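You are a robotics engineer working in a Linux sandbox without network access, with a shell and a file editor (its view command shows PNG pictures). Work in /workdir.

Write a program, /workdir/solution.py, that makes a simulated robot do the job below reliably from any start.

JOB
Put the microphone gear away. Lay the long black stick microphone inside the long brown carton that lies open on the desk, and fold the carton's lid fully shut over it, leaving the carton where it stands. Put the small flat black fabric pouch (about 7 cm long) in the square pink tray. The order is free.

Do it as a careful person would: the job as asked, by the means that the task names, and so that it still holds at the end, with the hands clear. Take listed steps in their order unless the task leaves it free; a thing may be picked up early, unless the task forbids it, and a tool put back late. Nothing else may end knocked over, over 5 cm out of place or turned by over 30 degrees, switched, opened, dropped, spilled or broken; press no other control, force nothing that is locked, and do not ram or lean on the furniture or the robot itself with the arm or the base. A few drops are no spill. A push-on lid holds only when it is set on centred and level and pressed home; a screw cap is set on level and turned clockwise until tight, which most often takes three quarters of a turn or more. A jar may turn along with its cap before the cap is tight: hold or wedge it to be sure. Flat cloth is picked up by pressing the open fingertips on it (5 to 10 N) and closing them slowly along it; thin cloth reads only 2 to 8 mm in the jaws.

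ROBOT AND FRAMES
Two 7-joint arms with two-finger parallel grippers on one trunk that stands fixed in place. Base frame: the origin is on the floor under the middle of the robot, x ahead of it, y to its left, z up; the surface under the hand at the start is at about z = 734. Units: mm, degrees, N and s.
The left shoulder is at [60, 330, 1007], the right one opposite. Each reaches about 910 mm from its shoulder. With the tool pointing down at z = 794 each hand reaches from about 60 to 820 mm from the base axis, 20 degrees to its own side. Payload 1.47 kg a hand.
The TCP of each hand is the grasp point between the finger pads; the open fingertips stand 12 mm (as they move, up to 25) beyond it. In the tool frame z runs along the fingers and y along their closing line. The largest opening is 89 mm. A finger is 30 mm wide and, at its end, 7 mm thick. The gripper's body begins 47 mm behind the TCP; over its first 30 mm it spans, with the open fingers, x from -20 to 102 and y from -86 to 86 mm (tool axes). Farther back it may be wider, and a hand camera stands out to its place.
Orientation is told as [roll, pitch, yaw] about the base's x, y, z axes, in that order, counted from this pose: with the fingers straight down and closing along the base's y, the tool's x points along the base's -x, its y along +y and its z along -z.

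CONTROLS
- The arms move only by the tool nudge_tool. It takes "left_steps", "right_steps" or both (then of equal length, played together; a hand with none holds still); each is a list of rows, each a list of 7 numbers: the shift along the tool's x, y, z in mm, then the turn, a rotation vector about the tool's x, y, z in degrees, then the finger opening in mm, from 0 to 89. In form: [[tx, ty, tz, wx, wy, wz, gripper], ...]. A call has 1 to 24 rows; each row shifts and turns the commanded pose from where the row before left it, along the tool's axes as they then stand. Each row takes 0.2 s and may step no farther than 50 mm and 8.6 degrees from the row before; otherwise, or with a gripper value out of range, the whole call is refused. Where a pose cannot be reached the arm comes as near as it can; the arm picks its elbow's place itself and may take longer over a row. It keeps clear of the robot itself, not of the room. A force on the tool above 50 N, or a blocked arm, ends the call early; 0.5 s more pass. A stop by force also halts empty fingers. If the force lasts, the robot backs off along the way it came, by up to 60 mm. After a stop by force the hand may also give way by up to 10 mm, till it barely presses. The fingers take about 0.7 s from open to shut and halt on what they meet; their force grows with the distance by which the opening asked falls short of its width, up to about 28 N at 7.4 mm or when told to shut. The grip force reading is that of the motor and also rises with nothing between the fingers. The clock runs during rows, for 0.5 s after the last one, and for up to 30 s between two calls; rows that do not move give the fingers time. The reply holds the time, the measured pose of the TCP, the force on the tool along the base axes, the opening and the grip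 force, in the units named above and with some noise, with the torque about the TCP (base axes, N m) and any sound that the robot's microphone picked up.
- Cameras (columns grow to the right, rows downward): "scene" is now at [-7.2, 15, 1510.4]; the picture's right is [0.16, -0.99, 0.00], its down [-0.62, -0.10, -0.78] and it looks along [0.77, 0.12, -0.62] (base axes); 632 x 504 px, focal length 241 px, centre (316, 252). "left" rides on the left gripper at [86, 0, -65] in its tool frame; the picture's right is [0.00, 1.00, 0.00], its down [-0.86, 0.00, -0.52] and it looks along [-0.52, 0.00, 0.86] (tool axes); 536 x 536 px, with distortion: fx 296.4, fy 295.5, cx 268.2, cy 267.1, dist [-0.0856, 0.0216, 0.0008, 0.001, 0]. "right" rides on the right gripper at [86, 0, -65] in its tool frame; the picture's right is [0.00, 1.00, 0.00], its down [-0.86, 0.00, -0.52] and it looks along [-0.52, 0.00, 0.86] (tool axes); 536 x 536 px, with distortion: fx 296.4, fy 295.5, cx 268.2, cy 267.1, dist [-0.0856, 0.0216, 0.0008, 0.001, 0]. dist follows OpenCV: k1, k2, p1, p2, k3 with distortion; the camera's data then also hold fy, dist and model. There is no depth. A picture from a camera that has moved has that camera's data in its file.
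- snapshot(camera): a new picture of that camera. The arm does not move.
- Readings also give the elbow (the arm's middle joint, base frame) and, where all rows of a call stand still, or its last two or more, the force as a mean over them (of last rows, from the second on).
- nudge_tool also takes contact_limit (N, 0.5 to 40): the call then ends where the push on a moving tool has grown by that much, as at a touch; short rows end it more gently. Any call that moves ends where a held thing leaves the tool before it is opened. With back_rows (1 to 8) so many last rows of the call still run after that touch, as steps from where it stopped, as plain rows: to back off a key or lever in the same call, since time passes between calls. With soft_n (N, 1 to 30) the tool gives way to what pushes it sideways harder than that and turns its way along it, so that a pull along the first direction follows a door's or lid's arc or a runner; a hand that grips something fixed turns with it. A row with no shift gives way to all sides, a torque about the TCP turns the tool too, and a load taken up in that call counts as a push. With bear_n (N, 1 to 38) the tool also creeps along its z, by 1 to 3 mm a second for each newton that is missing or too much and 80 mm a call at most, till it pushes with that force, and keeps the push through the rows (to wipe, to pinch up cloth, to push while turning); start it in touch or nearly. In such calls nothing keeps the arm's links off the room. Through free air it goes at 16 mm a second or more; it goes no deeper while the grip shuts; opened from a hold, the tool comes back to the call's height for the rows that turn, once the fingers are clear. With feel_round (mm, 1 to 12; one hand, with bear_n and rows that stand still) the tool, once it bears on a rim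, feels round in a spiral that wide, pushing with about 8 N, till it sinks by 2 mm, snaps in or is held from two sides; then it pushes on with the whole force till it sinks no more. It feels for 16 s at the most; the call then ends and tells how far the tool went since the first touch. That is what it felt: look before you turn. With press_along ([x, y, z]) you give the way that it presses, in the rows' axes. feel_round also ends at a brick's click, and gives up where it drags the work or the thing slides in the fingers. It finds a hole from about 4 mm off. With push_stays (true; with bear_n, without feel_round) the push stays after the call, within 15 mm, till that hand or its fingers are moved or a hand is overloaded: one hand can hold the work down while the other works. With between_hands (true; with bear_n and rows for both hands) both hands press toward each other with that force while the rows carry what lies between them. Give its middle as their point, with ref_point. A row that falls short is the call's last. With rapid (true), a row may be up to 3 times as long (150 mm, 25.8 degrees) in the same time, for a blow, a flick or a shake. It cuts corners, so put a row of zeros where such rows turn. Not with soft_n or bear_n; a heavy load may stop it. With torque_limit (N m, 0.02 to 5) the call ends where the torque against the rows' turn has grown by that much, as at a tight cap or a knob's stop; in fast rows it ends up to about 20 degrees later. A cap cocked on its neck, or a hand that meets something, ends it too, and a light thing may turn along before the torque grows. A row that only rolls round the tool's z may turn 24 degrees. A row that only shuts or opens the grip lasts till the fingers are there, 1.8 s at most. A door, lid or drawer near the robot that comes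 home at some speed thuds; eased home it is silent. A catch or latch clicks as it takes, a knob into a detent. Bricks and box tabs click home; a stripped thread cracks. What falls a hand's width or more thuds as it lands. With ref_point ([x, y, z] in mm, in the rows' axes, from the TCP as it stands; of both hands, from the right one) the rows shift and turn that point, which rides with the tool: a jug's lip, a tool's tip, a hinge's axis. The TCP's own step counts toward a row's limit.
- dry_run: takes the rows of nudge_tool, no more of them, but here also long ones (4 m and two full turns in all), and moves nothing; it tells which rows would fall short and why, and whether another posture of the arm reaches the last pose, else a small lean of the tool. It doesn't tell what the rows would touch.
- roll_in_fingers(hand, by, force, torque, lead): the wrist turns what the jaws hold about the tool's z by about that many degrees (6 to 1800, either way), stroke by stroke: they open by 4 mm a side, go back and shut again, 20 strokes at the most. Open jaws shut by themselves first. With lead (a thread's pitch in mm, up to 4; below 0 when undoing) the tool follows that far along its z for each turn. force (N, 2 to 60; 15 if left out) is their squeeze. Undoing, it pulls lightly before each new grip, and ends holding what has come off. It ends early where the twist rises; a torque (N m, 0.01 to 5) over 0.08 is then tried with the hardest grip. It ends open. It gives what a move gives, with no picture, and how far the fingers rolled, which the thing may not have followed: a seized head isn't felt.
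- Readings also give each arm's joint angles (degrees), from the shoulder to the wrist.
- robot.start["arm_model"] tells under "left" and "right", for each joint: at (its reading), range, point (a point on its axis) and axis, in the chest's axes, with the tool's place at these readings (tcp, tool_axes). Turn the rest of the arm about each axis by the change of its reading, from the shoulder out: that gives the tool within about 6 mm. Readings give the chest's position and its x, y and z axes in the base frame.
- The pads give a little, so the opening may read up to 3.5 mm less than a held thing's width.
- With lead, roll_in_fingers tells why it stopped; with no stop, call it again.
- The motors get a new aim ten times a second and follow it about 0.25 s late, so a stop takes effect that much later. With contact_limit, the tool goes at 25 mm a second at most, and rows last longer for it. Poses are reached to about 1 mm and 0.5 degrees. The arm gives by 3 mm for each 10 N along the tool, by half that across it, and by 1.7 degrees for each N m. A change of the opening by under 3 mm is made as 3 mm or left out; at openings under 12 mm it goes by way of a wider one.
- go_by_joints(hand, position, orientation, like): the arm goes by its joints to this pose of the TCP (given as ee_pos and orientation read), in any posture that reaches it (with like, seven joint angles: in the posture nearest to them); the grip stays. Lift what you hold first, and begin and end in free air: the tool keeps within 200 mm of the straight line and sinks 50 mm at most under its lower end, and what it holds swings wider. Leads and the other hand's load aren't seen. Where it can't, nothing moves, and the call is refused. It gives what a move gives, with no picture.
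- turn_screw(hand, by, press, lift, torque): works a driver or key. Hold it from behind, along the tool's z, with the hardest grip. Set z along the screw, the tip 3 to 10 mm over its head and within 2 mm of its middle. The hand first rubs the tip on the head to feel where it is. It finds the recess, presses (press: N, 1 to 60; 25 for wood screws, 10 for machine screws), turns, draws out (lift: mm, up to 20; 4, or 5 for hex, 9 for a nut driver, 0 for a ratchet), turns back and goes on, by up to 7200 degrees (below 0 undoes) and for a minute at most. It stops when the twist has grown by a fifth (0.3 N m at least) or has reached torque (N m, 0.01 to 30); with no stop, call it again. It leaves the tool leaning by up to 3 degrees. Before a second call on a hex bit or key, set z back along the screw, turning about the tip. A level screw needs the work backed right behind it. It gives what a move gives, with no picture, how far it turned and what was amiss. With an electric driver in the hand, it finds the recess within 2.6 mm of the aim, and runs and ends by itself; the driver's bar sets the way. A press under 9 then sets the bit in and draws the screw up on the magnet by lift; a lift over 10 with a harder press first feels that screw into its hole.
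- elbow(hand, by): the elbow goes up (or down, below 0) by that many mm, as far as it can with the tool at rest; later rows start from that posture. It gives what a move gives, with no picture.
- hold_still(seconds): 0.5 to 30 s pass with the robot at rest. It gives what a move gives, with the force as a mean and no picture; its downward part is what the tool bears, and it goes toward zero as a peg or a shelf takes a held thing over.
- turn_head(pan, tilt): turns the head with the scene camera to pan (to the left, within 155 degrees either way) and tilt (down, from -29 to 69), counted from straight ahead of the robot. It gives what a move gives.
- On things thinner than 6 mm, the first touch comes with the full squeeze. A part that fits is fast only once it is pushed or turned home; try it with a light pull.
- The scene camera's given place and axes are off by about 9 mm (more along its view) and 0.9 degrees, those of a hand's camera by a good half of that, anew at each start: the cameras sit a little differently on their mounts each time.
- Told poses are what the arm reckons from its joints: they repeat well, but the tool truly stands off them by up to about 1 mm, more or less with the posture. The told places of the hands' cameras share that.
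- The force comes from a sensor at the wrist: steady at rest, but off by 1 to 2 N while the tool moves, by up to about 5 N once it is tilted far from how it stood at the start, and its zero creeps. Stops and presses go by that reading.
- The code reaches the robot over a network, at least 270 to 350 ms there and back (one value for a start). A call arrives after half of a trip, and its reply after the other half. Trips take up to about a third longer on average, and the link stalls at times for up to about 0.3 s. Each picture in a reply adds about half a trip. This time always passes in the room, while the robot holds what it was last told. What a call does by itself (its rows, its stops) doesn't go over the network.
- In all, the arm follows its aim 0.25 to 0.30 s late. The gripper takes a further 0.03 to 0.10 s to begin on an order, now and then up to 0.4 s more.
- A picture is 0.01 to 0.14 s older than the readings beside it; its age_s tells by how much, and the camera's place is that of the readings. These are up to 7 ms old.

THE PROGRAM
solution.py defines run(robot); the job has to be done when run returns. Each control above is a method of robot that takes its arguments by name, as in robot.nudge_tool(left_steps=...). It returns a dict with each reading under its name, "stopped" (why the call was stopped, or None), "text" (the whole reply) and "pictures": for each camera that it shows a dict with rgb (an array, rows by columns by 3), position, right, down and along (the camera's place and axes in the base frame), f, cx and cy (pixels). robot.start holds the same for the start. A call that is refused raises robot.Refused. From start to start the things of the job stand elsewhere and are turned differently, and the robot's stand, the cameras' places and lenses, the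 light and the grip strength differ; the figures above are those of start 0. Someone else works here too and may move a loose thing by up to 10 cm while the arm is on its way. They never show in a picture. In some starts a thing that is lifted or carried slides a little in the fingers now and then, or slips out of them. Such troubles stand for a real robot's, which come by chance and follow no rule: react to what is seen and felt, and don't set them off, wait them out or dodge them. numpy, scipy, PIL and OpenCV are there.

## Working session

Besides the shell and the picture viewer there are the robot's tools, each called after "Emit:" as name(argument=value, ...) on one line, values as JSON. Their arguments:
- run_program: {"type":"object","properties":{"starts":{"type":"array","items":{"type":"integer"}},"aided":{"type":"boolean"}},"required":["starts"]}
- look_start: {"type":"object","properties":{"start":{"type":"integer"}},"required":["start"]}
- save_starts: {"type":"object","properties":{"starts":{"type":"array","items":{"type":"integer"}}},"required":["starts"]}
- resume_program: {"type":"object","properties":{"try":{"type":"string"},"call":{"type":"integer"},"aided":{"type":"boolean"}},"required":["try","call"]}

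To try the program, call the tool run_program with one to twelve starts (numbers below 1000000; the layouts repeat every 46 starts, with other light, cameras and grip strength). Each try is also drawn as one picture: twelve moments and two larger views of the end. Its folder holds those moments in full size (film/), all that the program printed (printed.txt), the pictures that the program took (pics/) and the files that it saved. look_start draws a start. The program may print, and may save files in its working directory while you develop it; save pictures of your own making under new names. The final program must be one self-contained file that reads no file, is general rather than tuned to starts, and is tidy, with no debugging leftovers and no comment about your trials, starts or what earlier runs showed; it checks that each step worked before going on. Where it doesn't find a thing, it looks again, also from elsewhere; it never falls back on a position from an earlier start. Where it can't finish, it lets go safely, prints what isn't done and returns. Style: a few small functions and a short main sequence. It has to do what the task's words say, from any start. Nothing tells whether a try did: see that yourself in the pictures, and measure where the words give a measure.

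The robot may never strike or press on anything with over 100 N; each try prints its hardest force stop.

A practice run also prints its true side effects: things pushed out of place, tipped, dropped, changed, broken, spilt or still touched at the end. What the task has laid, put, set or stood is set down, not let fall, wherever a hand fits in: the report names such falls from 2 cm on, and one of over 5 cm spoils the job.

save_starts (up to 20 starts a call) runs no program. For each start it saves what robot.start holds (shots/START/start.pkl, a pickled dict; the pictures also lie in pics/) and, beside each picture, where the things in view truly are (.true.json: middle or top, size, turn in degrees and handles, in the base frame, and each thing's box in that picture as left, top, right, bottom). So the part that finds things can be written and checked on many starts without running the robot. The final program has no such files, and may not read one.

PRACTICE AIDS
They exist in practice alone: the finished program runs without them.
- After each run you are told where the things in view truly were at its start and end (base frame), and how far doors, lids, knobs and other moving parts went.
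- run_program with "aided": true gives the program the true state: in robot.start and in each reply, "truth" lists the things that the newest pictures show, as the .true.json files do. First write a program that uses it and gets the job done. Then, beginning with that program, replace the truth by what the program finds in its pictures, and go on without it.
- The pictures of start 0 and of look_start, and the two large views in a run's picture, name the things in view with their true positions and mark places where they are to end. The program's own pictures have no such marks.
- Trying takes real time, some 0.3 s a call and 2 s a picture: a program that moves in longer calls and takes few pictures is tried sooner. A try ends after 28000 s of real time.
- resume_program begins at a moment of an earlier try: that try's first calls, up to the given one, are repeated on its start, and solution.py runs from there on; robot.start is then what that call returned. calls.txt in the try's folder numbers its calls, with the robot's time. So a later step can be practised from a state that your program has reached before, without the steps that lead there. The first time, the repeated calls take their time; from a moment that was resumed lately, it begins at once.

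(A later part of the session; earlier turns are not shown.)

Emit:
run_program(starts=[1,5,10,11,13,17,20,21,27,29,33,45], aided=true)

```text
start 1: the program ran to its end; ended at 585 s after 297 calls; force stops 0; side effects: none; picture: runs/010_start1/film.png
truly, at the start (base frame, mm): shotgun microphone middle [640.0, -137.0, 748.0], turned -80.0 degrees; brown microphone carton middle [512.0, 319.0, 752.0], turned -93.0 degrees; black microphone pouch middle [515.0, -111.0, 754.0], turned 158.0 degrees; pink tray top [800.0, -120.0, 737.0], turned -90.0 degrees; brown microphone carton lid middle [562.0, 316.0, 802.0], turned to 120.0 degrees (shut 0.0, open 170.0); ink pad middle [590.0, -550.0, 742.0], turned -90.0 degrees; label printer power button middle [730.0, -578.0, 817.0], slid to -0.0 (shut 0.0, open 2.0); rubber stamp middle [620.0, -370.0, 773.0], turned -80.0 degrees; label printer middle [820.0, -551.0, 799.0], turned -95.0 degrees; stapler arm middle [811.0, -410.0, 775.0], turned to -0.0 degrees (shut 0.0, open 9.0); stapler middle [810.0, -410.0, 750.0], turned -5.0 degrees; right unit top drawer middle [718.0, -470.0, 602.0], slid to 0.0 (shut 0.0, open 420.0)
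truly, at the end (base frame, mm): shotgun microphone middle [513.0, 319.0, 752.0], turned 88.0 degrees; brown microphone carton middle [510.0, 319.0, 752.0], turned -93.0 degrees; black microphone pouch middle [787.0, -120.0, 758.0], turned 120.0 degrees; pink tray top [801.0, -120.0, 737.0], turned -90.0 degrees; brown microphone carton lid middle [560.0, 317.0, 802.0], turned to 120.5 degrees (shut 0.0, open 170.0); ink pad middle [590.0, -550.0, 742.0], turned -90.0 degrees; rubber stamp middle [620.0, -370.0, 773.0], turned -80.0 degrees
truly, parts that move: brown microphone carton lid turns from 0 (shut) to 170 (open) degrees: 120 at the start, 120 to 120.5 on the way, 120.5 at the end; label printer power button slides from 0 (shut) to 2 (open) mm: -0 at the start, -0 to -0 on the way, -0 at the end; stapler arm turns from 0 (shut) to 9 (open) degrees: -0 at the start, -0 to -0 on the way, -0 at the end; right unit top drawer slides from 0 (shut) to 420 (open) mm: 0 at the start, 0 to 0 on the way, 0 at the end; recorder power switch slides from 0 (shut) to 12 (open) mm: 0 at the start, 0 to 0 on the way, 0 at the end; tester key slides from 0 (shut) to 2 (open) mm: -0 at the start, -0 to -0 on the way, -0 at the end; gain dial turns from 0 (shut) to 240 (open) degrees: 120 at the start, 120 to 120 on the way, 120 at the end; record key slides from 0 (shut) to 2 (open) mm: -0 at the start, -0 to -0 on the way, -0 at the end
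Setback: the carton is not where it was
Setback: the pouch is not where it was
Setback: the carton is not where it was
Setback: the pouch is not where it was
Setback: the carton is not where it was
Setback: the tray is not where it was
Setback: the carton is not where it was
Setback: the pouch is not where it was
Setback: the carton is not where it was
Setback: the pouch is not where it was
Setback: the carton is not where it was
Setback: the pouch is not where it was
Setback: the carton is not where it was
Not done: the lid is not shut

start 5: the program ran to its end; ended at 353 s after 166 calls; force stops 0; side effects: none; picture: runs/010_start5/film.png
truly, at the start (base frame, mm): shotgun microphone middle [457.0, -280.0, 748.0], turned 35.0 degrees; brown microphone carton middle [510.0, 216.0, 752.0], turned 0.0 degrees; black microphone pouch middle [465.0, -159.0, 754.0], turned -10.0 degrees; pink tray top [750.0, -220.0, 737.0], turned -90.0 degrees; brown microphone carton lid middle [510.0, 266.0, 802.0], turned to 120.0 degrees (shut 0.0, open 170.0); gain dial middle [722.0, -94.0, 775.0], turned to 120.0 degrees (shut 0.0, open 240.0); tester key middle [708.0, 203.0, 754.0], slid to -0.0 (shut 0.0, open 2.0); recorder power switch middle [720.0, -28.0, 768.0], slid to 0.0 (shut 0.0, open 12.0); record key middle [736.0, -66.0, 766.0], slid to -0.0 (shut 0.0, open 2.0)
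truly, at the end (base frame, mm): brown microphone carton middle [509.0, 215.0, 752.0], turned 0.0 degrees; black microphone pouch middle [737.0, -224.0, 758.0], turned -89.0 degrees; pink tray top [752.0, -220.0, 737.0], turned -90.0 degrees; brown microphone carton lid middle [509.0, 215.0, 771.0], turned to -0.0 degrees (shut 0.0, open 170.0); rubber stamp middle [570.0, -470.0, 773.0], turned -80.0 degrees; ink pad middle [540.0, -650.0, 742.0], turned -90.0 degrees
truly, parts that move: brown microphone carton lid turns from 0 (shut) to 170 (open) degrees: 120 at the start, -0 to 120.1 on the way, -0 at the end; gain dial turns from 0 (shut) to 240 (open) degrees: 120 at the start, 120 to 120 on the way, 120 at the end; tester key slides from 0 (shut) to 2 (open) mm: -0 at the start, -0 to -0 on the way, -0 at the end; recorder power switch slides from 0 (shut) to 12 (open) mm: 0 at the start, 0 to 0 on the way, 0 at the end; record key slides from 0 (shut) to 2 (open) mm: -0 at the start, -0 to -0 on the way, -0 at the end; battery charger switch slides from 0 (shut) to 12 (open) mm: 0 at the start, 0 to 0 on the way, 0 at the end; spare microphone box lid turns from 0 (shut) to 170 (open) degrees: -0 at the start, -0 to -0 on the way, -0 at the end; stapler arm turns from 0 (shut) to 9 (open) degrees: -0 at the start, -0 to -0 on the way, -0 at the end
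Setback: the pouch met something on its way down
Setback: the pouch met something on its way down
Done.

start 10: the program ran to its end; ended at 573 s after 294 calls; force stops 0; side effects: none; picture: runs/010_start10/film.png
truly, at the start (base frame, mm): shotgun microphone middle [586.0, 1.0, 748.0], turned 31.0 degrees; brown microphone carton middle [498.0, 364.0, 752.0], turned -34.0 degrees; black microphone pouch middle [432.0, 46.0, 754.0], turned 57.0 degrees; pink tray top [750.0, -170.0, 737.0], turned -90.0 degrees; brown microphone carton lid middle [526.0, 405.0, 802.0], turned to 120.0 degrees (shut 0.0, open 170.0); recorder power switch middle [720.0, 22.0, 768.0], slid to 0.0 (shut 0.0, open 12.0); gain dial middle [722.0, -44.0, 775.0], turned to 120.0 degrees (shut 0.0, open 240.0); rechargeable battery middle [697.0, 500.0, 745.0], turned -94.0 degrees; record key middle [736.0, -16.0, 766.0], slid to -0.0 (shut 0.0, open 2.0); rechargeable battery middle [735.0, 500.0, 745.0], turned -90.0 degrees; battery dish middle [735.0, 500.0, 740.0], turned -90.0 degrees; tester key middle [708.0, 253.0, 754.0], slid to -0.0 (shut 0.0, open 2.0); voice recorder middle [760.0, -10.0, 749.0], turned -90.0 degrees; battery charger switch middle [780.0, 406.0, 758.0], slid to 0.0 (shut 0.0, open 12.0); battery tester middle [735.0, 270.0, 748.0], turned -90.0 degrees; rechargeable battery middle [773.0, 500.0, 745.0], turned -86.0 degrees
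truly, at the end (base frame, mm): shotgun microphone middle [501.0, 366.0, 752.0], turned -35.0 degrees; brown microphone carton middle [498.0, 365.0, 752.0], turned -34.0 degrees; black microphone pouch middle [736.0, -170.0, 758.0], turned 90.0 degrees; pink tray top [750.0, -170.0, 737.0], turned -90.0 degrees; brown microphone carton lid middle [526.0, 406.0, 802.0], turned to 120.2 degrees (shut 0.0, open 170.0); rubber stamp middle [570.0, -420.0, 773.0], turned -80.0 degrees; ink pad middle [540.0, -600.0, 742.0], turned -90.0 degrees
truly, parts that move: brown microphone carton lid turns from 0 (shut) to 170 (open) degrees: 120 at the start, 120 to 120.2 on the way, 120.2 at the end; recorder power switch slides from 0 (shut) to 12 (open) mm: 0 at the start, 0 to 0 on the way, 0 at the end; gain dial turns from 0 (shut) to 240 (open) degrees: 120 at the start, 120 to 120 on the way, 120 at the end; record key slides from 0 (shut) to 2 (open) mm: -0 at the start, -0 to -0 on the way, -0 at the end; tester key slides from 0 (shut) to 2 (open) mm: -0 at the start, -0 to -0 on the way, -0 at the end; battery charger switch slides from 0 (shut) to 12 (open) mm: 0 at the start, 0 to 0 on the way, 0 at the end; spare microphone box lid turns from 0 (shut) to 170 (open) degrees: -0 at the start, -0 to -0 on the way, -0 at the end; stapler arm turns from 0 (shut) to 9 (open) degrees: -0 at the start, -0 to -0 on the way, -0 at the end
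Setback: the carton is not where it was
Setback: the carton is not where it was
Setback: the carton is not where it was
Setback: the carton is not where it was
Setback: the carton is not where it was
Setback: the carton is not where it was
Setback: the carton is not where it was
Setback: the carton is not where it was
Setback: the carton is not where it was
Setback: the carton is not where it was
Setback: the carton is not where it was
Setback: the carton is not where it was
Setback: the carton is not where it was
Not done: the lid is not shut

start 11: the program ran to its end; ended at 444 s after 226 calls; force stops 0; side effects: none; picture: runs/010_start11/film.png
truly, at the start (base frame, mm): shotgun microphone middle [508.0, -212.0, 748.0], turned 40.0 degrees; brown microphone carton middle [578.0, 235.0, 752.0], turned -8.0 degrees; black microphone pouch middle [646.0, -154.0, 754.0], turned -155.0 degrees; pink tray top [800.0, -120.0, 737.0], turned -90.0 degrees; brown microphone carton lid middle [585.0, 284.0, 802.0], turned to 120.0 degrees (shut 0.0, open 170.0); rubber stamp middle [620.0, -370.0, 773.0], turned -80.0 degrees; gain dial middle [772.0, 6.0, 775.0], turned to 120.0 degrees (shut 0.0, open 240.0)
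truly, at the end (base frame, mm): brown microphone carton middle [577.0, 233.0, 752.0], turned -8.0 degrees; black microphone pouch middle [786.0, -122.0, 758.0], turned -59.0 degrees; pink tray top [801.0, -120.0, 737.0], turned -90.0 degrees; brown microphone carton lid middle [577.0, 233.0, 771.0], turned to -0.0 degrees (shut 0.0, open 170.0); ink pad middle [590.0, -550.0, 742.0], turned -90.0 degrees; rubber stamp middle [620.0, -370.0, 773.0], turned -80.0 degrees
truly, parts that move: brown microphone carton lid turns from 0 (shut) to 170 (open) degrees: 120 at the start, -0 to 120.2 on the way, -0 at the end; gain dial turns from 0 (shut) to 240 (open) degrees: 120 at the start, 120 to 120 on the way, 120 at the end; recorder power switch slides from 0 (shut) to 12 (open) mm: 0 at the start, 0 to 0 on the way, 0 at the end; tester key slides from 0 (shut) to 2 (open) mm: -0 at the start, -0 to -0 on the way, -0 at the end; record key slides from 0 (shut) to 2 (open) mm: -0 at the start, -0 to -0 on the way, -0 at the end; spare microphone box lid turns from 0 (shut) to 170 (open) degrees: -0 at the start, -0 to -0 on the way, -0 at the end; stapler arm turns from 0 (shut) to 9 (open) degrees: -0 at the start, -0 to -0 on the way, -0 at the end; right unit top drawer slides from 0 (shut) to 420 (open) mm: 0 at the start, 0 to 0 on the way, 0 at the end
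Setback: the carton is not where it was
Setback: the carton is not where it was
Setback: the carton is not where it was
Setback: the carton is not where it was
Setback: the carton is not where it was
Setback: the carton is not where it was
Setback: the carton is not where it was
Setback: the carton is not where it was
Done.

start 13: the program ran to its end; ended at 207 s after 99 calls; force stops 0; side effects: none; picture: runs/010_start13/film.png
truly, at the start (base frame, mm): shotgun microphone middle [416.0, -88.0, 748.0], turned 61.0 degrees; brown microphone carton middle [444.0, 332.0, 752.0], turned 78.0 degrees; black microphone pouch middle [537.0, 10.0, 754.0], turned 43.0 degrees; pink tray top [700.0, -120.0, 737.0], turned -90.0 degrees; brown microphone carton lid middle [395.0, 342.0, 802.0], turned to 120.0 degrees (shut 0.0, open 170.0); gain dial middle [672.0, 6.0, 775.0], turned to 120.0 degrees (shut 0.0, open 240.0); recorder power switch middle [670.0, 72.0, 768.0], slid to 0.0 (shut 0.0, open 12.0); record key middle [686.0, 34.0, 766.0], slid to -0.0 (shut 0.0, open 2.0); voice recorder middle [710.0, 40.0, 749.0], turned -90.0 degrees; pink tray middle [700.0, -120.0, 749.0], turned -90.0 degrees; desk microphone plug middle [756.0, 70.0, 771.0], turned -90.0 degrees; memory card middle [756.0, 16.0, 751.0], turned -90.0 degrees; spare microphone box lid middle [680.0, -280.0, 763.0], turned to -0.0 degrees (shut 0.0, open 170.0); rubber stamp middle [520.0, -370.0, 773.0], turned -80.0 degrees; spare lavalier microphone box middle [680.0, -280.0, 748.0], turned -98.0 degrees; tester key middle [658.0, 303.0, 754.0], slid to -0.0 (shut 0.0, open 2.0)
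truly, at the end (base frame, mm): brown microphone carton middle [442.0, 332.0, 752.0], turned 78.0 degrees; black microphone pouch middle [686.0, -120.0, 758.0], turned 120.0 degrees; pink tray top [701.0, -120.0, 737.0], turned -90.0 degrees; brown microphone carton lid middle [442.0, 332.0, 771.0], turned to -0.0 degrees (shut 0.0, open 170.0); ink pad middle [490.0, -550.0, 742.0], turned -90.0 degrees; rubber stamp middle [520.0, -370.0, 773.0], turned -80.0 degrees
truly, parts that move: brown microphone carton lid turns from 0 (shut) to 170 (open) degrees: 120 at the start, -0 to 120.2 on the way, -0 at the end; gain dial turns from 0 (shut) to 240 (open) degrees: 120 at the start, 120 to 120 on the way, 120 at the end; recorder power switch slides from 0 (shut) to 12 (open) mm: 0 at the start, 0 to 0 on the way, 0 at the end; record key slides from 0 (shut) to 2 (open) mm: -0 at the start, -0 to -0 on the way, -0 at the end; spare microphone box lid turns from 0 (shut) to 170 (open) degrees: -0 at the start, -0 to -0 on the way, -0 at the end; tester key slides from 0 (shut) to 2 (open) mm: -0 at the start, -0 to -0 on the way, -0 at the end; stapler arm turns from 0 (shut) to 9 (open) degrees: -0 at the start, -0 to -0 on the way, -0 at the end; battery charger switch slides from 0 (shut) to 12 (open) mm: 0 at the start, 0 to 0 on the way, 0 at the end
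Done.

start 17: the program ran to its end; ended at 201 s after 98 calls; force stops 0; side effects: none; picture: runs/010_start17/film.png
truly, at the start (base frame, mm): shotgun microphone middle [455.0, -78.0, 748.0], turned -115.0 degrees; brown microphone carton middle [513.0, 314.0, 752.0], turned 21.0 degrees; black microphone pouch middle [633.0, 132.0, 754.0], turned 83.0 degrees; pink tray top [750.0, -170.0, 737.0], turned -90.0 degrees; brown microphone carton lid middle [495.0, 361.0, 802.0], turned to 120.0 degrees (shut 0.0, open 170.0); gain dial middle [722.0, -44.0, 775.0], turned to 120.0 degrees (shut 0.0, open 240.0); recorder power switch middle [720.0, 22.0, 768.0], slid to 0.0 (shut 0.0, open 12.0); record key middle [736.0, -16.0, 766.0], slid to -0.0 (shut 0.0, open 2.0); voice recorder middle [760.0, -10.0, 749.0], turned -90.0 degrees; desk microphone plug middle [806.0, 20.0, 771.0], turned -90.0 degrees; pink tray middle [750.0, -170.0, 749.0], turned -90.0 degrees; memory card middle [806.0, -34.0, 751.0], turned -90.0 degrees; rechargeable battery middle [697.0, 500.0, 745.0], turned -94.0 degrees; rechargeable battery middle [735.0, 500.0, 745.0], turned -90.0 degrees; battery dish middle [735.0, 500.0, 740.0], turned -90.0 degrees; tester key middle [708.0, 253.0, 754.0], slid to -0.0 (shut 0.0, open 2.0)
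truly, at the end (base frame, mm): brown microphone carton middle [512.0, 315.0, 752.0], turned 21.0 degrees; black microphone pouch middle [738.0, -171.0, 758.0], turned 90.0 degrees; pink tray top [750.0, -170.0, 737.0], turned -90.0 degrees; brown microphone carton lid middle [512.0, 315.0, 771.0], turned to -0.0 degrees (shut 0.0, open 170.0); rubber stamp middle [570.0, -420.0, 773.0], turned -80.0 degrees; ink pad middle [540.0, -600.0, 742.0], turned -90.0 degrees
truly, parts that move: brown microphone carton lid turns from 0 (shut) to 170 (open) degrees: 120 at the start, -0 to 120.1 on the way, -0 at the end; gain dial turns from 0 (shut) to 240 (open) degrees: 120 at the start, 120 to 120 on the way, 120 at the end; recorder power switch slides from 0 (shut) to 12 (open) mm: 0 at the start, 0 to 0 on the way, 0 at the end; record key slides from 0 (shut) to 2 (open) mm: -0 at the start, -0 to -0 on the way, -0 at the end; tester key slides from 0 (shut) to 2 (open) mm: -0 at the start, -0 to -0 on the way, -0 at the end; battery charger switch slides from 0 (shut) to 12 (open) mm: 0 at the start, 0 to 0 on the way, 0 at the end; spare microphone box lid turns from 0 (shut) to 170 (open) degrees: -0 at the start, -0 to -0 on the way, -0 at the end; stapler arm turns from 0 (shut) to 9 (open) degrees: -0 at the start, -0 to -0 on the way, -0 at the end
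Done.

start 20: the program ran to its end; ended at 201 s after 99 calls; force stops 0; side effects: none; picture: runs/010_start20/film.png
truly, at the start (base frame, mm): shotgun microphone middle [541.0, -240.0, 748.0], turned 94.0 degrees; brown microphone carton middle [483.0, 211.0, 752.0], turned 156.0 degrees; black microphone pouch middle [597.0, -212.0, 754.0], turned 3.0 degrees; pink tray top [700.0, -220.0, 737.0], turned -90.0 degrees; brown microphone carton lid middle [463.0, 165.0, 802.0], turned to 120.0 degrees (shut 0.0, open 170.0); tester key middle [658.0, 203.0, 754.0], slid to -0.0 (shut 0.0, open 2.0); battery tester middle [685.0, 220.0, 748.0], turned -90.0 degrees; gain dial middle [672.0, -94.0, 775.0], turned to 120.0 degrees (shut 0.0, open 240.0); recorder power switch middle [670.0, -28.0, 768.0], slid to 0.0 (shut 0.0, open 12.0); rechargeable battery middle [647.0, 450.0, 745.0], turned -94.0 degrees; battery charger switch middle [730.0, 356.0, 758.0], slid to 0.0 (shut 0.0, open 12.0); record key middle [686.0, -66.0, 766.0], slid to -0.0 (shut 0.0, open 2.0)
truly, at the end (base frame, mm): brown microphone carton middle [483.0, 212.0, 752.0], turned 156.0 degrees; black microphone pouch middle [686.0, -221.0, 758.0], turned -90.0 degrees; pink tray top [700.0, -220.0, 737.0], turned -90.0 degrees; brown microphone carton lid middle [483.0, 212.0, 771.0], turned to -0.0 degrees (shut 0.0, open 170.0); rubber stamp middle [520.0, -470.0, 773.0], turned -80.0 degrees; ink pad middle [490.0, -650.0, 742.0], turned -90.0 degrees; rechargeable battery middle [647.0, 450.0, 745.0], turned -94.0 degrees
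truly, parts that move: brown microphone carton lid turns from 0 (shut) to 170 (open) degrees: 120 at the start, -0 to 120.1 on the way, -0 at the end; tester key slides from 0 (shut) to 2 (open) mm: -0 at the start, -0 to -0 on the way, -0 at the end; gain dial turns from 0 (shut) to 240 (open) degrees: 120 at the start, 120 to 120 on the way, 120 at the end; recorder power switch slides from 0 (shut) to 12 (open) mm: 0 at the start, 0 to 0 on the way, 0 at the end; battery charger switch slides from 0 (shut) to 12 (open) mm: 0 at the start, 0 to 0 on the way, 0 at the end; record key slides from 0 (shut) to 2 (open) mm: -0 at the start, -0 to -0 on the way, -0 at the end; spare microphone box lid turns from 0 (shut) to 170 (open) degrees: -0 at the start, -0 to -0 on the way, -0 at the end; microphone head turns from 0 (shut) to 60 (open) degrees: 0 at the start, 0 to 0 on the way, 0 at the end
Done.

start 21: the program ran to its end; ended at 550 s after 290 calls; force stops 0; side effects: none; picture: runs/010_start21/film.png
truly, at the start (base frame, mm): shotgun microphone middle [523.0, -311.0, 748.0], turned -31.0 degrees; brown microphone carton middle [562.0, 115.0, 752.0], turned -147.0 degrees; black microphone pouch middle [497.0, -58.0, 754.0], turned -101.0 degrees; pink tray top [800.0, -220.0, 737.0], turned -90.0 degrees; brown microphone carton lid middle [589.0, 73.0, 802.0], turned to 120.0 degrees (shut 0.0, open 170.0); gain dial middle [772.0, -94.0, 775.0], turned to 120.0 degrees (shut 0.0, open 240.0)
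truly, at the end (base frame, mm): brown microphone carton middle [562.0, 114.0, 752.0], turned -147.0 degrees; black microphone pouch middle [786.0, -220.0, 758.0], turned -90.0 degrees; pink tray top [801.0, -220.0, 737.0], turned -90.0 degrees; brown microphone carton lid middle [562.0, 114.0, 771.0], turned to -0.0 degrees (shut 0.0, open 170.0); rubber stamp middle [620.0, -470.0, 773.0], turned -80.0 degrees; ink pad middle [590.0, -650.0, 742.0], turned -90.0 degrees
truly, parts that move: brown microphone carton lid turns from 0 (shut) to 170 (open) degrees: 120 at the start, -0 to 121.2 on the way, -0 at the end; gain dial turns from 0 (shut) to 240 (open) degrees: 120 at the start, 120 to 120 on the way, 120 at the end; tester key slides from 0 (shut) to 2 (open) mm: -0 at the start, -0 to -0 on the way, -0 at the end; recorder power switch slides from 0 (shut) to 12 (open) mm: 0 at the start, 0 to 0 on the way, 0 at the end; record key slides from 0 (shut) to 2 (open) mm: -0 at the start, -0 to -0 on the way, -0 at the end; battery charger switch slides from 0 (shut) to 12 (open) mm: 0 at the start, 0 to 0 on the way, 0 at the end; spare microphone box lid turns from 0 (shut) to 170 (open) degrees: -0 at the start, -0 to -0 on the way, -0 at the end; stapler arm turns from 0 (shut) to 9 (open) degrees: -0 at the start, -0 to -0 on the way, -0 at the end
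Setback: the pouch is not where it was
Setback: the pouch is not where it was
Setback: the pouch is not where it was
Setback: the pouch is not where it was
Setback: the pouch is not where it was
Setback: the pouch is not where it was
Setback: the pouch is not where it was
Setback: the pouch is not where it was
Setback: the pouch is not where it was
Setback: the pouch is not where it was
Setback: the pouch is not where it was
Setback: the pouch is not where it was
Done.

start 27: the program ran to its end; ended at 206 s after 99 calls; force stops 0; side effects: none; picture: runs/010_start27/film.png
truly, at the start (base frame, mm): shotgun microphone middle [524.0, -301.0, 748.0], turned -113.0 degrees; brown microphone carton middle [568.0, 212.0, 752.0], turned 117.0 degrees; black microphone pouch middle [636.0, 22.0, 754.0], turned -13.0 degrees; pink tray top [750.0, -220.0, 737.0], turned -90.0 degrees; brown microphone carton lid middle [524.0, 189.0, 802.0], turned to 120.0 degrees (shut 0.0, open 170.0); tester key middle [708.0, 203.0, 754.0], slid to -0.0 (shut 0.0, open 2.0); battery tester middle [735.0, 220.0, 748.0], turned -90.0 degrees; gain dial middle [722.0, -94.0, 775.0], turned to 120.0 degrees (shut 0.0, open 240.0); rechargeable battery middle [697.0, 450.0, 745.0], turned -94.0 degrees; battery charger switch middle [780.0, 356.0, 758.0], slid to 0.0 (shut 0.0, open 12.0); recorder power switch middle [720.0, -28.0, 768.0], slid to 0.0 (shut 0.0, open 12.0); record key middle [736.0, -66.0, 766.0], slid to -0.0 (shut 0.0, open 2.0); rechargeable battery middle [735.0, 450.0, 745.0], turned -90.0 degrees; rubber stamp middle [570.0, -470.0, 773.0], turned -80.0 degrees; battery dish middle [735.0, 450.0, 740.0], turned -90.0 degrees
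truly, at the end (base frame, mm): brown microphone carton middle [568.0, 213.0, 752.0], turned 117.0 degrees; black microphone pouch middle [734.0, -222.0, 758.0], turned -90.0 degrees; pink tray top [751.0, -220.0, 737.0], turned -90.0 degrees; brown microphone carton lid middle [568.0, 213.0, 771.0], turned to -0.0 degrees (shut 0.0, open 170.0); rubber stamp middle [570.0, -470.0, 773.0], turned -80.0 degrees; ink pad middle [540.0, -650.0, 742.0], turned -90.0 degrees
truly, parts that move: brown microphone carton lid turns from 0 (shut) to 170 (open) degrees: 120 at the start, -0 to 120.1 on the way, -0 at the end; tester key slides from 0 (shut) to 2 (open) mm: -0 at the start, -0 to -0 on the way, -0 at the end; gain dial turns from 0 (shut) to 240 (open) degrees: 120 at the start, 120 to 120 on the way, 120 at the end; battery charger switch slides from 0 (shut) to 12 (open) mm: 0 at the start, 0 to 0 on the way, 0 at the end; recorder power switch slides from 0 (shut) to 12 (open) mm: 0 at the start, 0 to 0 on the way, 0 at the end; record key slides from 0 (shut) to 2 (open) mm: -0 at the start, -0 to -0 on the way, -0 at the end; spare microphone box lid turns from 0 (shut) to 170 (open) degrees: -0 at the start, -0 to -0 on the way, -0 at the end; stapler arm turns from 0 (shut) to 9 (open) degrees: -0 at the start, -0 to -0 on the way, -0 at the end
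Done.

start 29: the program ran to its end; ended at 210 s after 100 calls; force stops 0; side effects: none; picture: runs/010_start29/film.png
truly, at the start (base frame, mm): shotgun microphone middle [467.0, -219.0, 748.0], turned -128.0 degrees; brown microphone carton middle [505.0, 394.0, 752.0], turned -143.0 degrees; black microphone pouch middle [619.0, 144.0, 754.0], turned 41.0 degrees; pink tray top [750.0, -120.0, 737.0], turned -90.0 degrees; brown microphone carton lid middle [535.0, 354.0, 802.0], turned to 120.0 degrees (shut 0.0, open 170.0); rechargeable battery middle [697.0, 550.0, 745.0], turned -94.0 degrees; tester key middle [708.0, 303.0, 754.0], slid to -0.0 (shut 0.0, open 2.0); rechargeable battery middle [735.0, 550.0, 745.0], turned -90.0 degrees; battery dish middle [735.0, 550.0, 740.0], turned -90.0 degrees; battery charger switch middle [780.0, 456.0, 758.0], slid to 0.0 (shut 0.0, open 12.0); battery tester middle [735.0, 320.0, 748.0], turned -90.0 degrees; gain dial middle [722.0, 6.0, 775.0], turned to 120.0 degrees (shut 0.0, open 240.0)
truly, at the end (base frame, mm): brown microphone carton middle [504.0, 394.0, 752.0], turned -143.0 degrees; black microphone pouch middle [733.0, -121.0, 758.0], turned 121.0 degrees; pink tray top [750.0, -120.0, 737.0], turned -90.0 degrees; brown microphone carton lid middle [504.0, 394.0, 771.0], turned to -0.0 degrees (shut 0.0, open 170.0); ink pad middle [540.0, -550.0, 742.0], turned -90.0 degrees; rubber stamp middle [570.0, -370.0, 773.0], turned -80.0 degrees
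truly, parts that move: brown microphone carton lid turns from 0 (shut) to 170 (open) degrees: 120 at the start, -0 to 120.2 on the way, -0 at the end; tester key slides from 0 (shut) to 2 (open) mm: -0 at the start, -0 to -0 on the way, -0 at the end; battery charger switch slides from 0 (shut) to 12 (open) mm: 0 at the start, 0 to 0 on the way, 0 at the end; gain dial turns from 0 (shut) to 240 (open) degrees: 120 at the start, 120 to 120 on the way, 120 at the end; recorder power switch slides from 0 (shut) to 12 (open) mm: 0 at the start, 0 to 0 on the way, 0 at the end; record key slides from 0 (shut) to 2 (open) mm: -0 at the start, -0 to -0 on the way, -0 at the end; spare microphone box lid turns from 0 (shut) to 170 (open) degrees: -0 at the start, -0 to -0 on the way, -0 at the end; stapler arm turns from 0 (shut) to 9 (open) degrees: -0 at the start, -0 to -0 on the way, -0 at the end
Done.

start 33: the program ran to its end; ended at 366 s after 167 calls; force stops 0; side effects: none; picture: runs/010_start33/film.png
truly, at the start (base frame, mm): shotgun microphone middle [470.0, -330.0, 748.0], turned -52.0 degrees; brown microphone carton middle [510.0, 256.0, 752.0], turned 100.0 degrees; black microphone pouch middle [418.0, 30.0, 754.0], turned -147.0 degrees; pink tray top [750.0, -220.0, 737.0], turned -90.0 degrees; brown microphone carton lid middle [461.0, 247.0, 802.0], turned to 120.0 degrees (shut 0.0, open 170.0); tester key middle [708.0, 203.0, 754.0], slid to -0.0 (shut 0.0, open 2.0); rechargeable battery middle [697.0, 450.0, 745.0], turned -94.0 degrees; battery tester middle [735.0, 220.0, 748.0], turned -90.0 degrees; rechargeable battery middle [735.0, 450.0, 745.0], turned -90.0 degrees; battery dish middle [735.0, 450.0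, 740.0], turned -90.0 degrees; battery charger switch middle [780.0, 356.0, 758.0], slid to 0.0 (shut 0.0, open 12.0); rechargeable battery middle [773.0, 450.0, 745.0], turned -86.0 degrees; battery charger middle [820.0, 350.0, 749.0], turned -90.0 degrees; gain dial middle [722.0, -94.0, 775.0], turned to 120.0 degrees (shut 0.0, open 240.0)
truly, at the end (base frame, mm): brown microphone carton middle [512.0, 257.0, 752.0], turned 100.0 degrees; black microphone pouch middle [739.0, -221.0, 758.0], turned 91.0 degrees; pink tray top [753.0, -220.0, 737.0], turned -90.0 degrees; brown microphone carton lid middle [512.0, 257.0, 771.0], turned to -0.0 degrees (shut 0.0, open 170.0); rubber stamp middle [570.0, -470.0, 773.0], turned -80.0 degrees; ink pad middle [540.0, -650.0, 742.0], turned -90.0 degrees
truly, parts that move: brown microphone carton lid turns from 0 (shut) to 170 (open) degrees: 120 at the start, -0 to 120.2 on the way, -0 at the end; tester key slides from 0 (shut) to 2 (open) mm: -0 at the start, -0 to -0 on the way, -0 at the end; battery charger switch slides from 0 (shut) to 12 (open) mm: 0 at the start, 0 to 0 on the way, 0 at the end; gain dial turns from 0 (shut) to 240 (open) degrees: 120 at the start, 120 to 120 on the way, 120 at the end; recorder power switch slides from 0 (shut) to 12 (open) mm: 0 at the start, 0 to 0 on the way, 0 at the end; record key slides from 0 (shut) to 2 (open) mm: -0 at the start, -0 to -0 on the way, -0 at the end; spare microphone box lid turns from 0 (shut) to 170 (open) degrees: -0 at the start, -0 to -0 on the way, -0 at the end; stapler arm turns from 0 (shut) to 9 (open) degrees: -0 at the start, -0 to -0 on the way, -0 at the end
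Setback: the pouch met something on its way down
Setback: the pouch met something on its way down
Done.

start 45: the program ran to its end; ended at 375 s after 176 calls; force stops 0; side effects: none; picture: runs/010_start45/film.png
truly, at the start (base frame, mm): shotgun microphone middle [463.0, -282.0, 748.0], turned -117.0 degrees; brown microphone carton middle [622.0, 229.0, 752.0], turned 86.0 degrees; black microphone pouch middle [516.0, -33.0, 754.0], turned -49.0 degrees; pink tray top [750.0, -170.0, 737.0], turned -90.0 degrees; brown microphone carton lid middle [572.0, 233.0, 802.0], turned to 120.0 degrees (shut 0.0, open 170.0); gain dial middle [722.0, -44.0, 775.0], turned to 120.0 degrees (shut 0.0, open 240.0); recorder power switch middle [720.0, 22.0, 768.0], slid to 0.0 (shut 0.0, open 12.0); record key middle [736.0, -16.0, 766.0], slid to -0.0 (shut 0.0, open 2.0); tester key middle [708.0, 253.0, 754.0], slid to -0.0 (shut 0.0, open 2.0); pink tray middle [750.0, -170.0, 749.0], turned -90.0 degrees; battery tester middle [735.0, 270.0, 748.0], turned -90.0 degrees; rubber stamp middle [570.0, -420.0, 773.0], turned -80.0 degrees; voice recorder middle [760.0, -10.0, 749.0], turned -90.0 degrees; rechargeable battery middle [697.0, 500.0, 745.0], turned -94.0 degrees; spare microphone box lid middle [730.0, -330.0, 763.0], turned to -0.0 degrees (shut 0.0, open 170.0); desk microphone plug middle [806.0, 20.0, 771.0], turned -90.0 degrees
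truly, at the end (base frame, mm): brown microphone carton middle [621.0, 230.0, 752.0], turned 86.0 degrees; black microphone pouch middle [737.0, -170.0, 758.0], turned -90.0 degrees; pink tray top [750.0, -170.0, 737.0], turned -90.0 degrees; brown microphone carton lid middle [621.0, 230.0, 771.0], turned to -0.0 degrees (shut 0.0, open 170.0); rubber stamp middle [570.0, -420.0, 773.0], turned -80.0 degrees; ink pad middle [540.0, -600.0, 742.0], turned -90.0 degrees
truly, parts that move: brown microphone carton lid turns from 0 (shut) to 170 (open) degrees: 120 at the start, -0 to 120.2 on the way, -0 at the end; gain dial turns from 0 (shut) to 240 (open) degrees: 120 at the start, 120 to 120 on the way, 120 at the end; recorder power switch slides from 0 (shut) to 12 (open) mm: 0 at the start, 0 to 0 on the way, 0 at the end; record key slides from 0 (shut) to 2 (open) mm: -0 at the start, -0 to -0 on the way, -0 at the end; tester key slides from 0 (shut) to 2 (open) mm: -0 at the start, -0 to -0 on the way, -0 at the end; spare microphone box lid turns from 0 (shut) to 170 (open) degrees: -0 at the start, -0 to -0 on the way, -0 at the end; battery charger switch slides from 0 (shut) to 12 (open) mm: 0 at the start, 0 to 0 on the way, 0 at the end; stapler arm turns from 0 (shut) to 9 (open) degrees: -0 at the start, -0 to -0 on the way, -0 at the end
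Setback: the pouch is not where it was
Setback: the tray is not where it was
Setback: the pouch is not where it was
Setback: the pouch is not where it was
Done.
```

```bash
cd /workdir/runs
for s in 1 10 11 21 45; do echo == $s; grep -n -B3 -A1 "TROUBLE in find_again" 010_start$s/out.txt | cut -c1-170 | grep -v "^--" | head -11; done; for s in 5 33; do echo == $s; grep -v "^SURVEY\|hold\|stopped" 010_start$s/out.txt | sed -n '/plan pouch/,$p' | cut -c1-150; done
```

```text
== 1
10-  stopped: stopped in row 19 (left hand): the force on the tool changed by as much as was asked; the commanded pose now lies on the row's line, as far along as the too
11-  feel left 7.7 [511.1, 320.4, 769.8, 9.4, 17.7, -90.0] op 29.2
12-SURVEY 14 car [507, 322, 752, 0, 0, 267] lid 121 err [-3.1, 2.7, 0.0, 0.2]; tra [798, -122, 749, 0, 0, 180] err [-1.5, -1.6, 0.0, -0.0]; mic [510, 324, 748, 0, 0, 88] 
13:TROUBLE in find_again the carton is not where it was
14-SURVEY 19 car [507, 321, 752, 0, 0, 268] lid 121 err [-2.6, 2.5, 0.0, 0.5]; tra [800, -121, 749, 0, 0, 180] err [0.0, -1.4, 0.0, -0.1]; mic [510, 323, 748, 0, 0, 88] e
15- plan pouch tray right 2.3 [-4.6, 0.0, 14.3, 0.0, 18.0, 180.0] [19.0, 2.4, 22.3, 0.0, 18.0, 30.0]
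16:TROUBLE in find_again the pouch is not where it was
17-SURVEY 24 car [507, 321, 752, 0, 0, 267] lid 119 err [-2.8, 1.9, 0.0, 0.3]; tra [799, -119, 749, 0, 0, 180] err [-1.1, 1.5, 0.0, 0.2]; mic [511, 326, 748, 0, 0, 88] er
18:TROUBLE in find_again the carton is not where it was
19-SURVEY 29 car [507, 321, 752, 0, 0, 267] lid 121 err [-2.9, 2.4, 0.0, 0.3]; tra [799, -122, 749, 0, 0, 0] err [-1.5, -1.7, 0.0, -0.1]; mic [511, 324, 748, 0, 0, 87] er
20- plan pouch tray right 2.3 [-4.6, 0.0, 14.3, 0.0, 18.0, 180.0] [-19.0, -2.3, 22.3, 0.0, 18.0, -150.0]
== 10
11-  feel left 5.0 [504.5, 361.1, 767.8, -8.7, -0.2, 145.4] op 28.8
12-SURVEY 14 car [498, 373, 752, 0, 0, 326] lid 113 err [0.3, 7.5, 0.0, -0.5]; tra [751, -170, 749, 0, 0, 0] err [1.4, -0.2, 0.0, 0.1]; mic [500, 371, 748, 0, 0, 325] err
13-  again 15 car [496, 375, 752, 0, 0, 321] lid 122 err [-1.6, 10.1, 0.0, -5.1] 0.56
14:TROUBLE in find_again the carton is not where it was
15-SURVEY 20 car [498, 371, 752, 0, 0, 326] lid 117 err [-0.4, 5.6, 0.0, -0.4]; tra [752, -172, 749, 0, 0, 0] err [1.8, -1.5, 0.0, 0.2]; mic [500, 371, 748, 0, 0, 325] er
23-  hold 10.8
24-  feel right 3.4 [731.1, -170.5, 771.7, -0.2, 18.0, 179.8] op 10.8
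25-SURVEY 28 car [497, 370, 752, 0, 0, 326] lid 117 err [-0.6, 5.2, 0.0, -0.4]; tra [752, -171, 749, 0, 0, 0] err [2.1, -1.4, 0.0, -0.0]; mic [500, 371, 748, 0, 0, 325] e
26:TROUBLE in find_again the carton is not where it was
27-SURVEY 33 car [497, 372, 752, 0, 0, 325] lid 157 err [-1.0, 6.9, 0.0, -0.7]; tra [751, -168, 749, 0, 0, 180] err [1.2, 1.6, 0.0, 0.2]; mic [500, 373, 748, 0, 0, 325] e
28:TROUBLE in find_again the carton is not where it was
== 11
10-  stopped: stopped in row 19 (left hand): the force on the tool changed by as much as was asked; the commanded pose now lies on the row's line, as far along as the too
11-  feel left 2.8 [570.7, 235.7, 765.4, -9.1, 0.1, 172.3] op 29.6
12-SURVEY 14 car [578, 234, 752, 0, 0, 352] lid 118 err [1.4, 1.0, 0.0, 0.2]; tra [801, -124, 749, 0, 0, 180] err [1.0, -3.6, 0.0, -0.1]; mic [582, 236, 748, 0, 0, 172] e
13:TROUBLE in find_again the carton is not where it was
14-SURVEY 19 car [578, 234, 752, 0, 0, 352] lid 119 err [1.5, 1.2, 0.0, 0.2]; tra [800, -124, 749, 0, 0, 180] err [0.3, -4.0, 0.0, -0.5]; mic [582, 236, 748, 0, 0, 172] e
23-  stopped: stopped in row 17 (right hand): the force on the tool changed by as much as was asked; the commanded pose now lies on the row's line, as far along as the to
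24-  feel right 2.8 [782.5, -123.7, 771.0, -0.1, 18.0, -149.3] op 10.8
25-SURVEY 27 car [578, 234, 752, 0, 0, 352] lid 119 err [1.3, 1.0, 0.0, 0.2]; tra [801, -124, 749, 0, 0, 180] err [-0.2, -4.0, 0.0, -0.3]; mic [582, 236, 748, 0, 0, 172] 
26:TROUBLE in find_again the carton is not where it was
27-SURVEY 32 car [579, 235, 752, 0, 0, 352] lid 117 err [1.5, 1.6, 0.0, 0.1]; tra [801, -121, 749, 0, 0, 180] err [0.3, -1.4, 0.0, 0.1]; mic [581, 234, 748, 0, 0, 172] er
28:TROUBLE in find_again the carton is not where it was
== 21
17-  feel left 4.4 [553.2, 127.6, 796.4, 0.3, -0.1, 122.8] op 0.0
18-SURVEY 20 car [561, 115, 752, 0, 0, 33] lid 0 err [-0.7, 0.7, 0.0, -0.2]; tra [799, -218, 749, 0, 0, 180] err [-0.7, 1.6, 0.0, 0.2]; pou [498, -58, 754, 0, 0, 162] err
19- plan pouch tray right 1.4 [4.6, 0.0, 14.3, 0.0, 18.0, 0.0] [19.6, -0.0, 22.3, 0.0, 18.0, 0.0]
20:TROUBLE in find_again the pouch is not where it was
21-SURVEY 25 car [560, 116, 752, 0, 0, 32] lid 0 err [-1.9, 1.6, 0.0, -0.7]; tra [799, -219, 749, 0, 0, 0] err [-0.6, 0.9, 0.0, 0.0]; pou [499, -59, 754, 0, 0, 166] err [
22- plan pouch tray right 1.3 [4.6, 0.0, 14.3, 0.0, 18.0, 0.0] [-19.6, 0.0, 22.3, 0.0, 18.0, 180.0]
23:TROUBLE in find_again the pouch is not where it was
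24-SURVEY 30 car [561, 114, 752, 0, 0, 33] lid 0 err [-1.3, 0.0, 0.0, -0.4]; tra [799, -218, 749, 0, 0, 180] err [-0.8, 1.6, 0.0, 0.0]; pou [499, -59, 754, 0, 0, 170] err
25- plan pouch tray right 1.3 [4.6, 0.0, 14.3, 0.0, 18.0, 0.0] [19.6, -0.0, 22.3, 0.0, 18.0, 0.0]
26:TROUBLE in find_again the pouch is not where it was
27-SURVEY 35 car [561, 115, 752, 0, 0, 33] lid 0 err [-1.1, 0.5, 0.0, -0.1]; tra [799, -218, 749, 0, 0, 180] err [-0.9, 1.7, 0.0, -0.0]; pou [498, -58, 754, 0, 0, 163] er
== 45
18-  feel left 4.2 [633.5, 230.6, 796.2, 0.2, 0.1, 175.6] op 0.0
19-SURVEY 20 car [620, 231, 752, 0, 0, 86] lid 0 err [-1.4, 1.5, 0.0, 0.2]; tra [752, -168, 749, 0, 0, 1] err [2.0, 1.9, 0.0, 0.8]; pou [519, -31, 754, 0, 0, 45] err [2.8
20- plan pouch tray right 1.0 [-4.6, 0.0, 14.3, 0.0, 18.0, 180.0] [-19.6, 0.2, 22.3, 0.0, 18.0, 180.0]
21:TROUBLE in find_again the pouch is not where it was
22-SURVEY 25 car [619, 232, 752, 0, 0, 85] lid 0 err [-1.7, 2.1, 0.0, -0.5]; tra [753, -171, 749, 0, 0, 0] err [2.9, -0.7, 0.0, -0.4]; pou [517, -34, 754, 0, 0, 46] err [
25-  again 27 pou [516, -33, 754, 0, 0, 38] err [-0.4, -0.2, 0.0, -2.7] 0.85
26-  feel right 0.5 [511.9, -36.3, 767.8, 0.1, 18.0, -141.4] op 24.8
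27-  hold 10.8
28:TROUBLE in find_again the tray is not where it was
29-  stopped: stopped in row 7 (right hand): the force on the tool changed by as much as was asked; the commanded pose now lies on the row's line, as far along as the too
30-  feel right 7.4 [511.4, -37.2, 772.5, -0.3, 18.0, -141.9] op 10.8
== 5
 plan pouch tray right 1.6 [-4.6, 0.0, 14.3, 0.0, 18.0, 180.0] [19.6, 0.0, 22.3, -0.0, 18.0, -0.0]
  again 21 pou [471, -158, 754, 0, 0, 86] err [5.8, 0.7, 0.0, 6.2] 0.92
  again 22 pou [465, -158, 754, 0, 0, 78] err [0.2, 0.8, 0.0, -1.7] 0.88
  feel right 1.5 [464.3, -163.3, 769.7, 0.3, 18.0, -101.4] op 24.7
  again 23 tra [754, -225, 749, 0, 0, 181] err [4.2, -5.0, 0.0, 0.8] 0.93
  again 24 tra [752, -222, 749, 0, 0, 180] err [1.7, -2.2, 0.0, 0.1] 0.92
  feel right 16.9 [732.6, -221.1, 785.1, 0.2, 18.2, -179.9] op 10.6
  feel right 20.9 [464.1, -162.8, 786.2, -0.1, 18.0, -101.8] op 10.6
 plan pouch tray right 1.5 [-4.6, 0.0, 14.3, 0.0, 18.0, 180.0] [19.6, -0.0, 22.3, -0.0, 18.0, -0.0]
  again 29 pou [472, -157, 754, 0, 0, 84] err [6.0, 0.9, 0.0, 5.8] 0.95
  again 30 pou [467, -157, 754, 0, 0, 77] err [0.5, 0.9, 0.0, -1.5] 0.87
  feel right 0.7 [466.0, -161.9, 768.1, 0.1, 17.6, -103.3] op 24.3
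  again 31 tra [754, -225, 749, 0, 0, 181] err [3.4, -4.8, 0.0, 0.6] 0.92
  again 32 tra [752, -222, 749, 0, 0, 180] err [1.1, -2.0, 0.0, 0.1] 0.92
  feel right 13.2 [732.5, -221.8, 781.5, 0.1, 18.1, -179.8] op 10.6
  feel right 12.6 [465.5, -161.2, 777.9, 0.3, 18.0, -103.8] op 10.6
 plan pouch tray right 1.5 [-4.6, 0.0, 14.3, 0.0, 18.0, 180.0] [19.6, 0.1, 22.3, -0.0, 18.0, -0.0]
  again 37 pou [474, -156, 754, 0, 0, 84] err [6.4, 0.7, 0.0, 8.4] 0.94
  again 38 pou [468, -156, 754, 0, 0, 74] err [-0.0, 1.1, 0.0, -2.0] 0.88
  feel right 0.5 [466.9, -160.3, 767.8, 0.2, 18.1, -106.1] op 25.1
  again 39 tra [755, -225, 749, 0, 0, 181] err [4.4, -4.9, 0.0, 0.8] 0.87
  again 40 tra [753, -222, 749, 0, 0, 180] err [1.9, -2.0, 0.0, 0.4] 0.91
  feel right 3.4 [732.8, -222.9, 771.6, 0.3, 18.0, -179.4] op 10.6
== 33
 plan pouch tray right 1.9 [-4.6, 0.0, 14.3, 0.0, 18.0, 180.0] [-19.6, 0.0, 22.3, 0.0, 18.0, 180.0]
  again 21 pou [418, 30, 754, 0, 0, 124] err [0.3, -0.1, 0.0, 0.6] 0.85
  again 22 pou [418, 30, 754, 0, 0, 124] err [0.2, 0.1, 0.0, 0.8] 0.89
  feel right 0.3 [420.8, 26.1, 768.5, 0.3, 17.8, -56.3] op 24.9
  again 23 tra [753, -225, 749, 0, 0, 1] err [3.1, -4.7, 0.0, 1.3] 0.57
  again 24 tra [751, -222, 749, 0, 0, 0] err [1.0, -1.9, 0.0, 0.4] 0.93
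  feel right 18.9 [731.9, -222.3, 787.2, -0.2, 18.2, -179.9] op 10.9
  feel right 20.9 [420.7, 25.8, 786.2, -0.1, 17.8, -56.2] op 10.9
 plan pouch tray right 1.9 [-4.6, 0.0, 14.3, 0.0, 18.0, 180.0] [-19.6, 0.1, 22.3, 0.0, 18.0, 180.0]
  again 29 pou [417, 30, 754, 0, 0, 121] err [-0.6, -0.7, 0.0, -2.6] 0.85
  again 30 pou [418, 31, 754, 0, 0, 124] err [0.3, 0.4, 0.0, 0.3] 0.90
  feel right 0.6 [420.9, 27.4, 767.7, 0.0, 18.1, -55.7] op 24.4
  again 31 tra [754, -224, 749, 0, 0, 2] err [3.0, -4.0, 0.0, 1.5] 0.69
  again 32 tra [752, -222, 749, 0, 0, 0] err [1.1, -2.4, 0.0, 0.5] 0.92
  feel right 13.2 [733.3, -222.4, 781.4, 0.1, 17.8, -179.3] op 10.9
  feel right 19.2 [421.9, 28.2, 784.4, -0.1, 18.2, -55.9] op 10.9
 plan pouch tray right 2.0 [-4.6, 0.0, 14.3, 0.0, 18.0, 180.0] [19.6, -0.1, 22.3, -0.0, 18.0, -0.0]
  again 37 pou [419, 34, 754, 0, 0, 126] err [0.1, 0.5, 0.0, 1.7] 0.86
  again 38 pou [419, 34, 754, 0, 0, 125] err [0.2, 0.7, 0.0, 0.9] 0.89
  feel right 0.6 [422.2, 29.7, 768.7, 0.2, 18.3, -55.2] op 24.4
  again 39 tra [755, -225, 749, 0, 0, 181] err [2.6, -5.0, 0.0, 1.3] 0.56
  again 40 tra [753, -222, 749, 0, 0, 181] err [0.7, -2.2, 0.0, 0.6] 0.88
  feel right 8.7 [733.2, -222.6, 777.0, -0.4, 18.0, -179.6] op 10.9
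```

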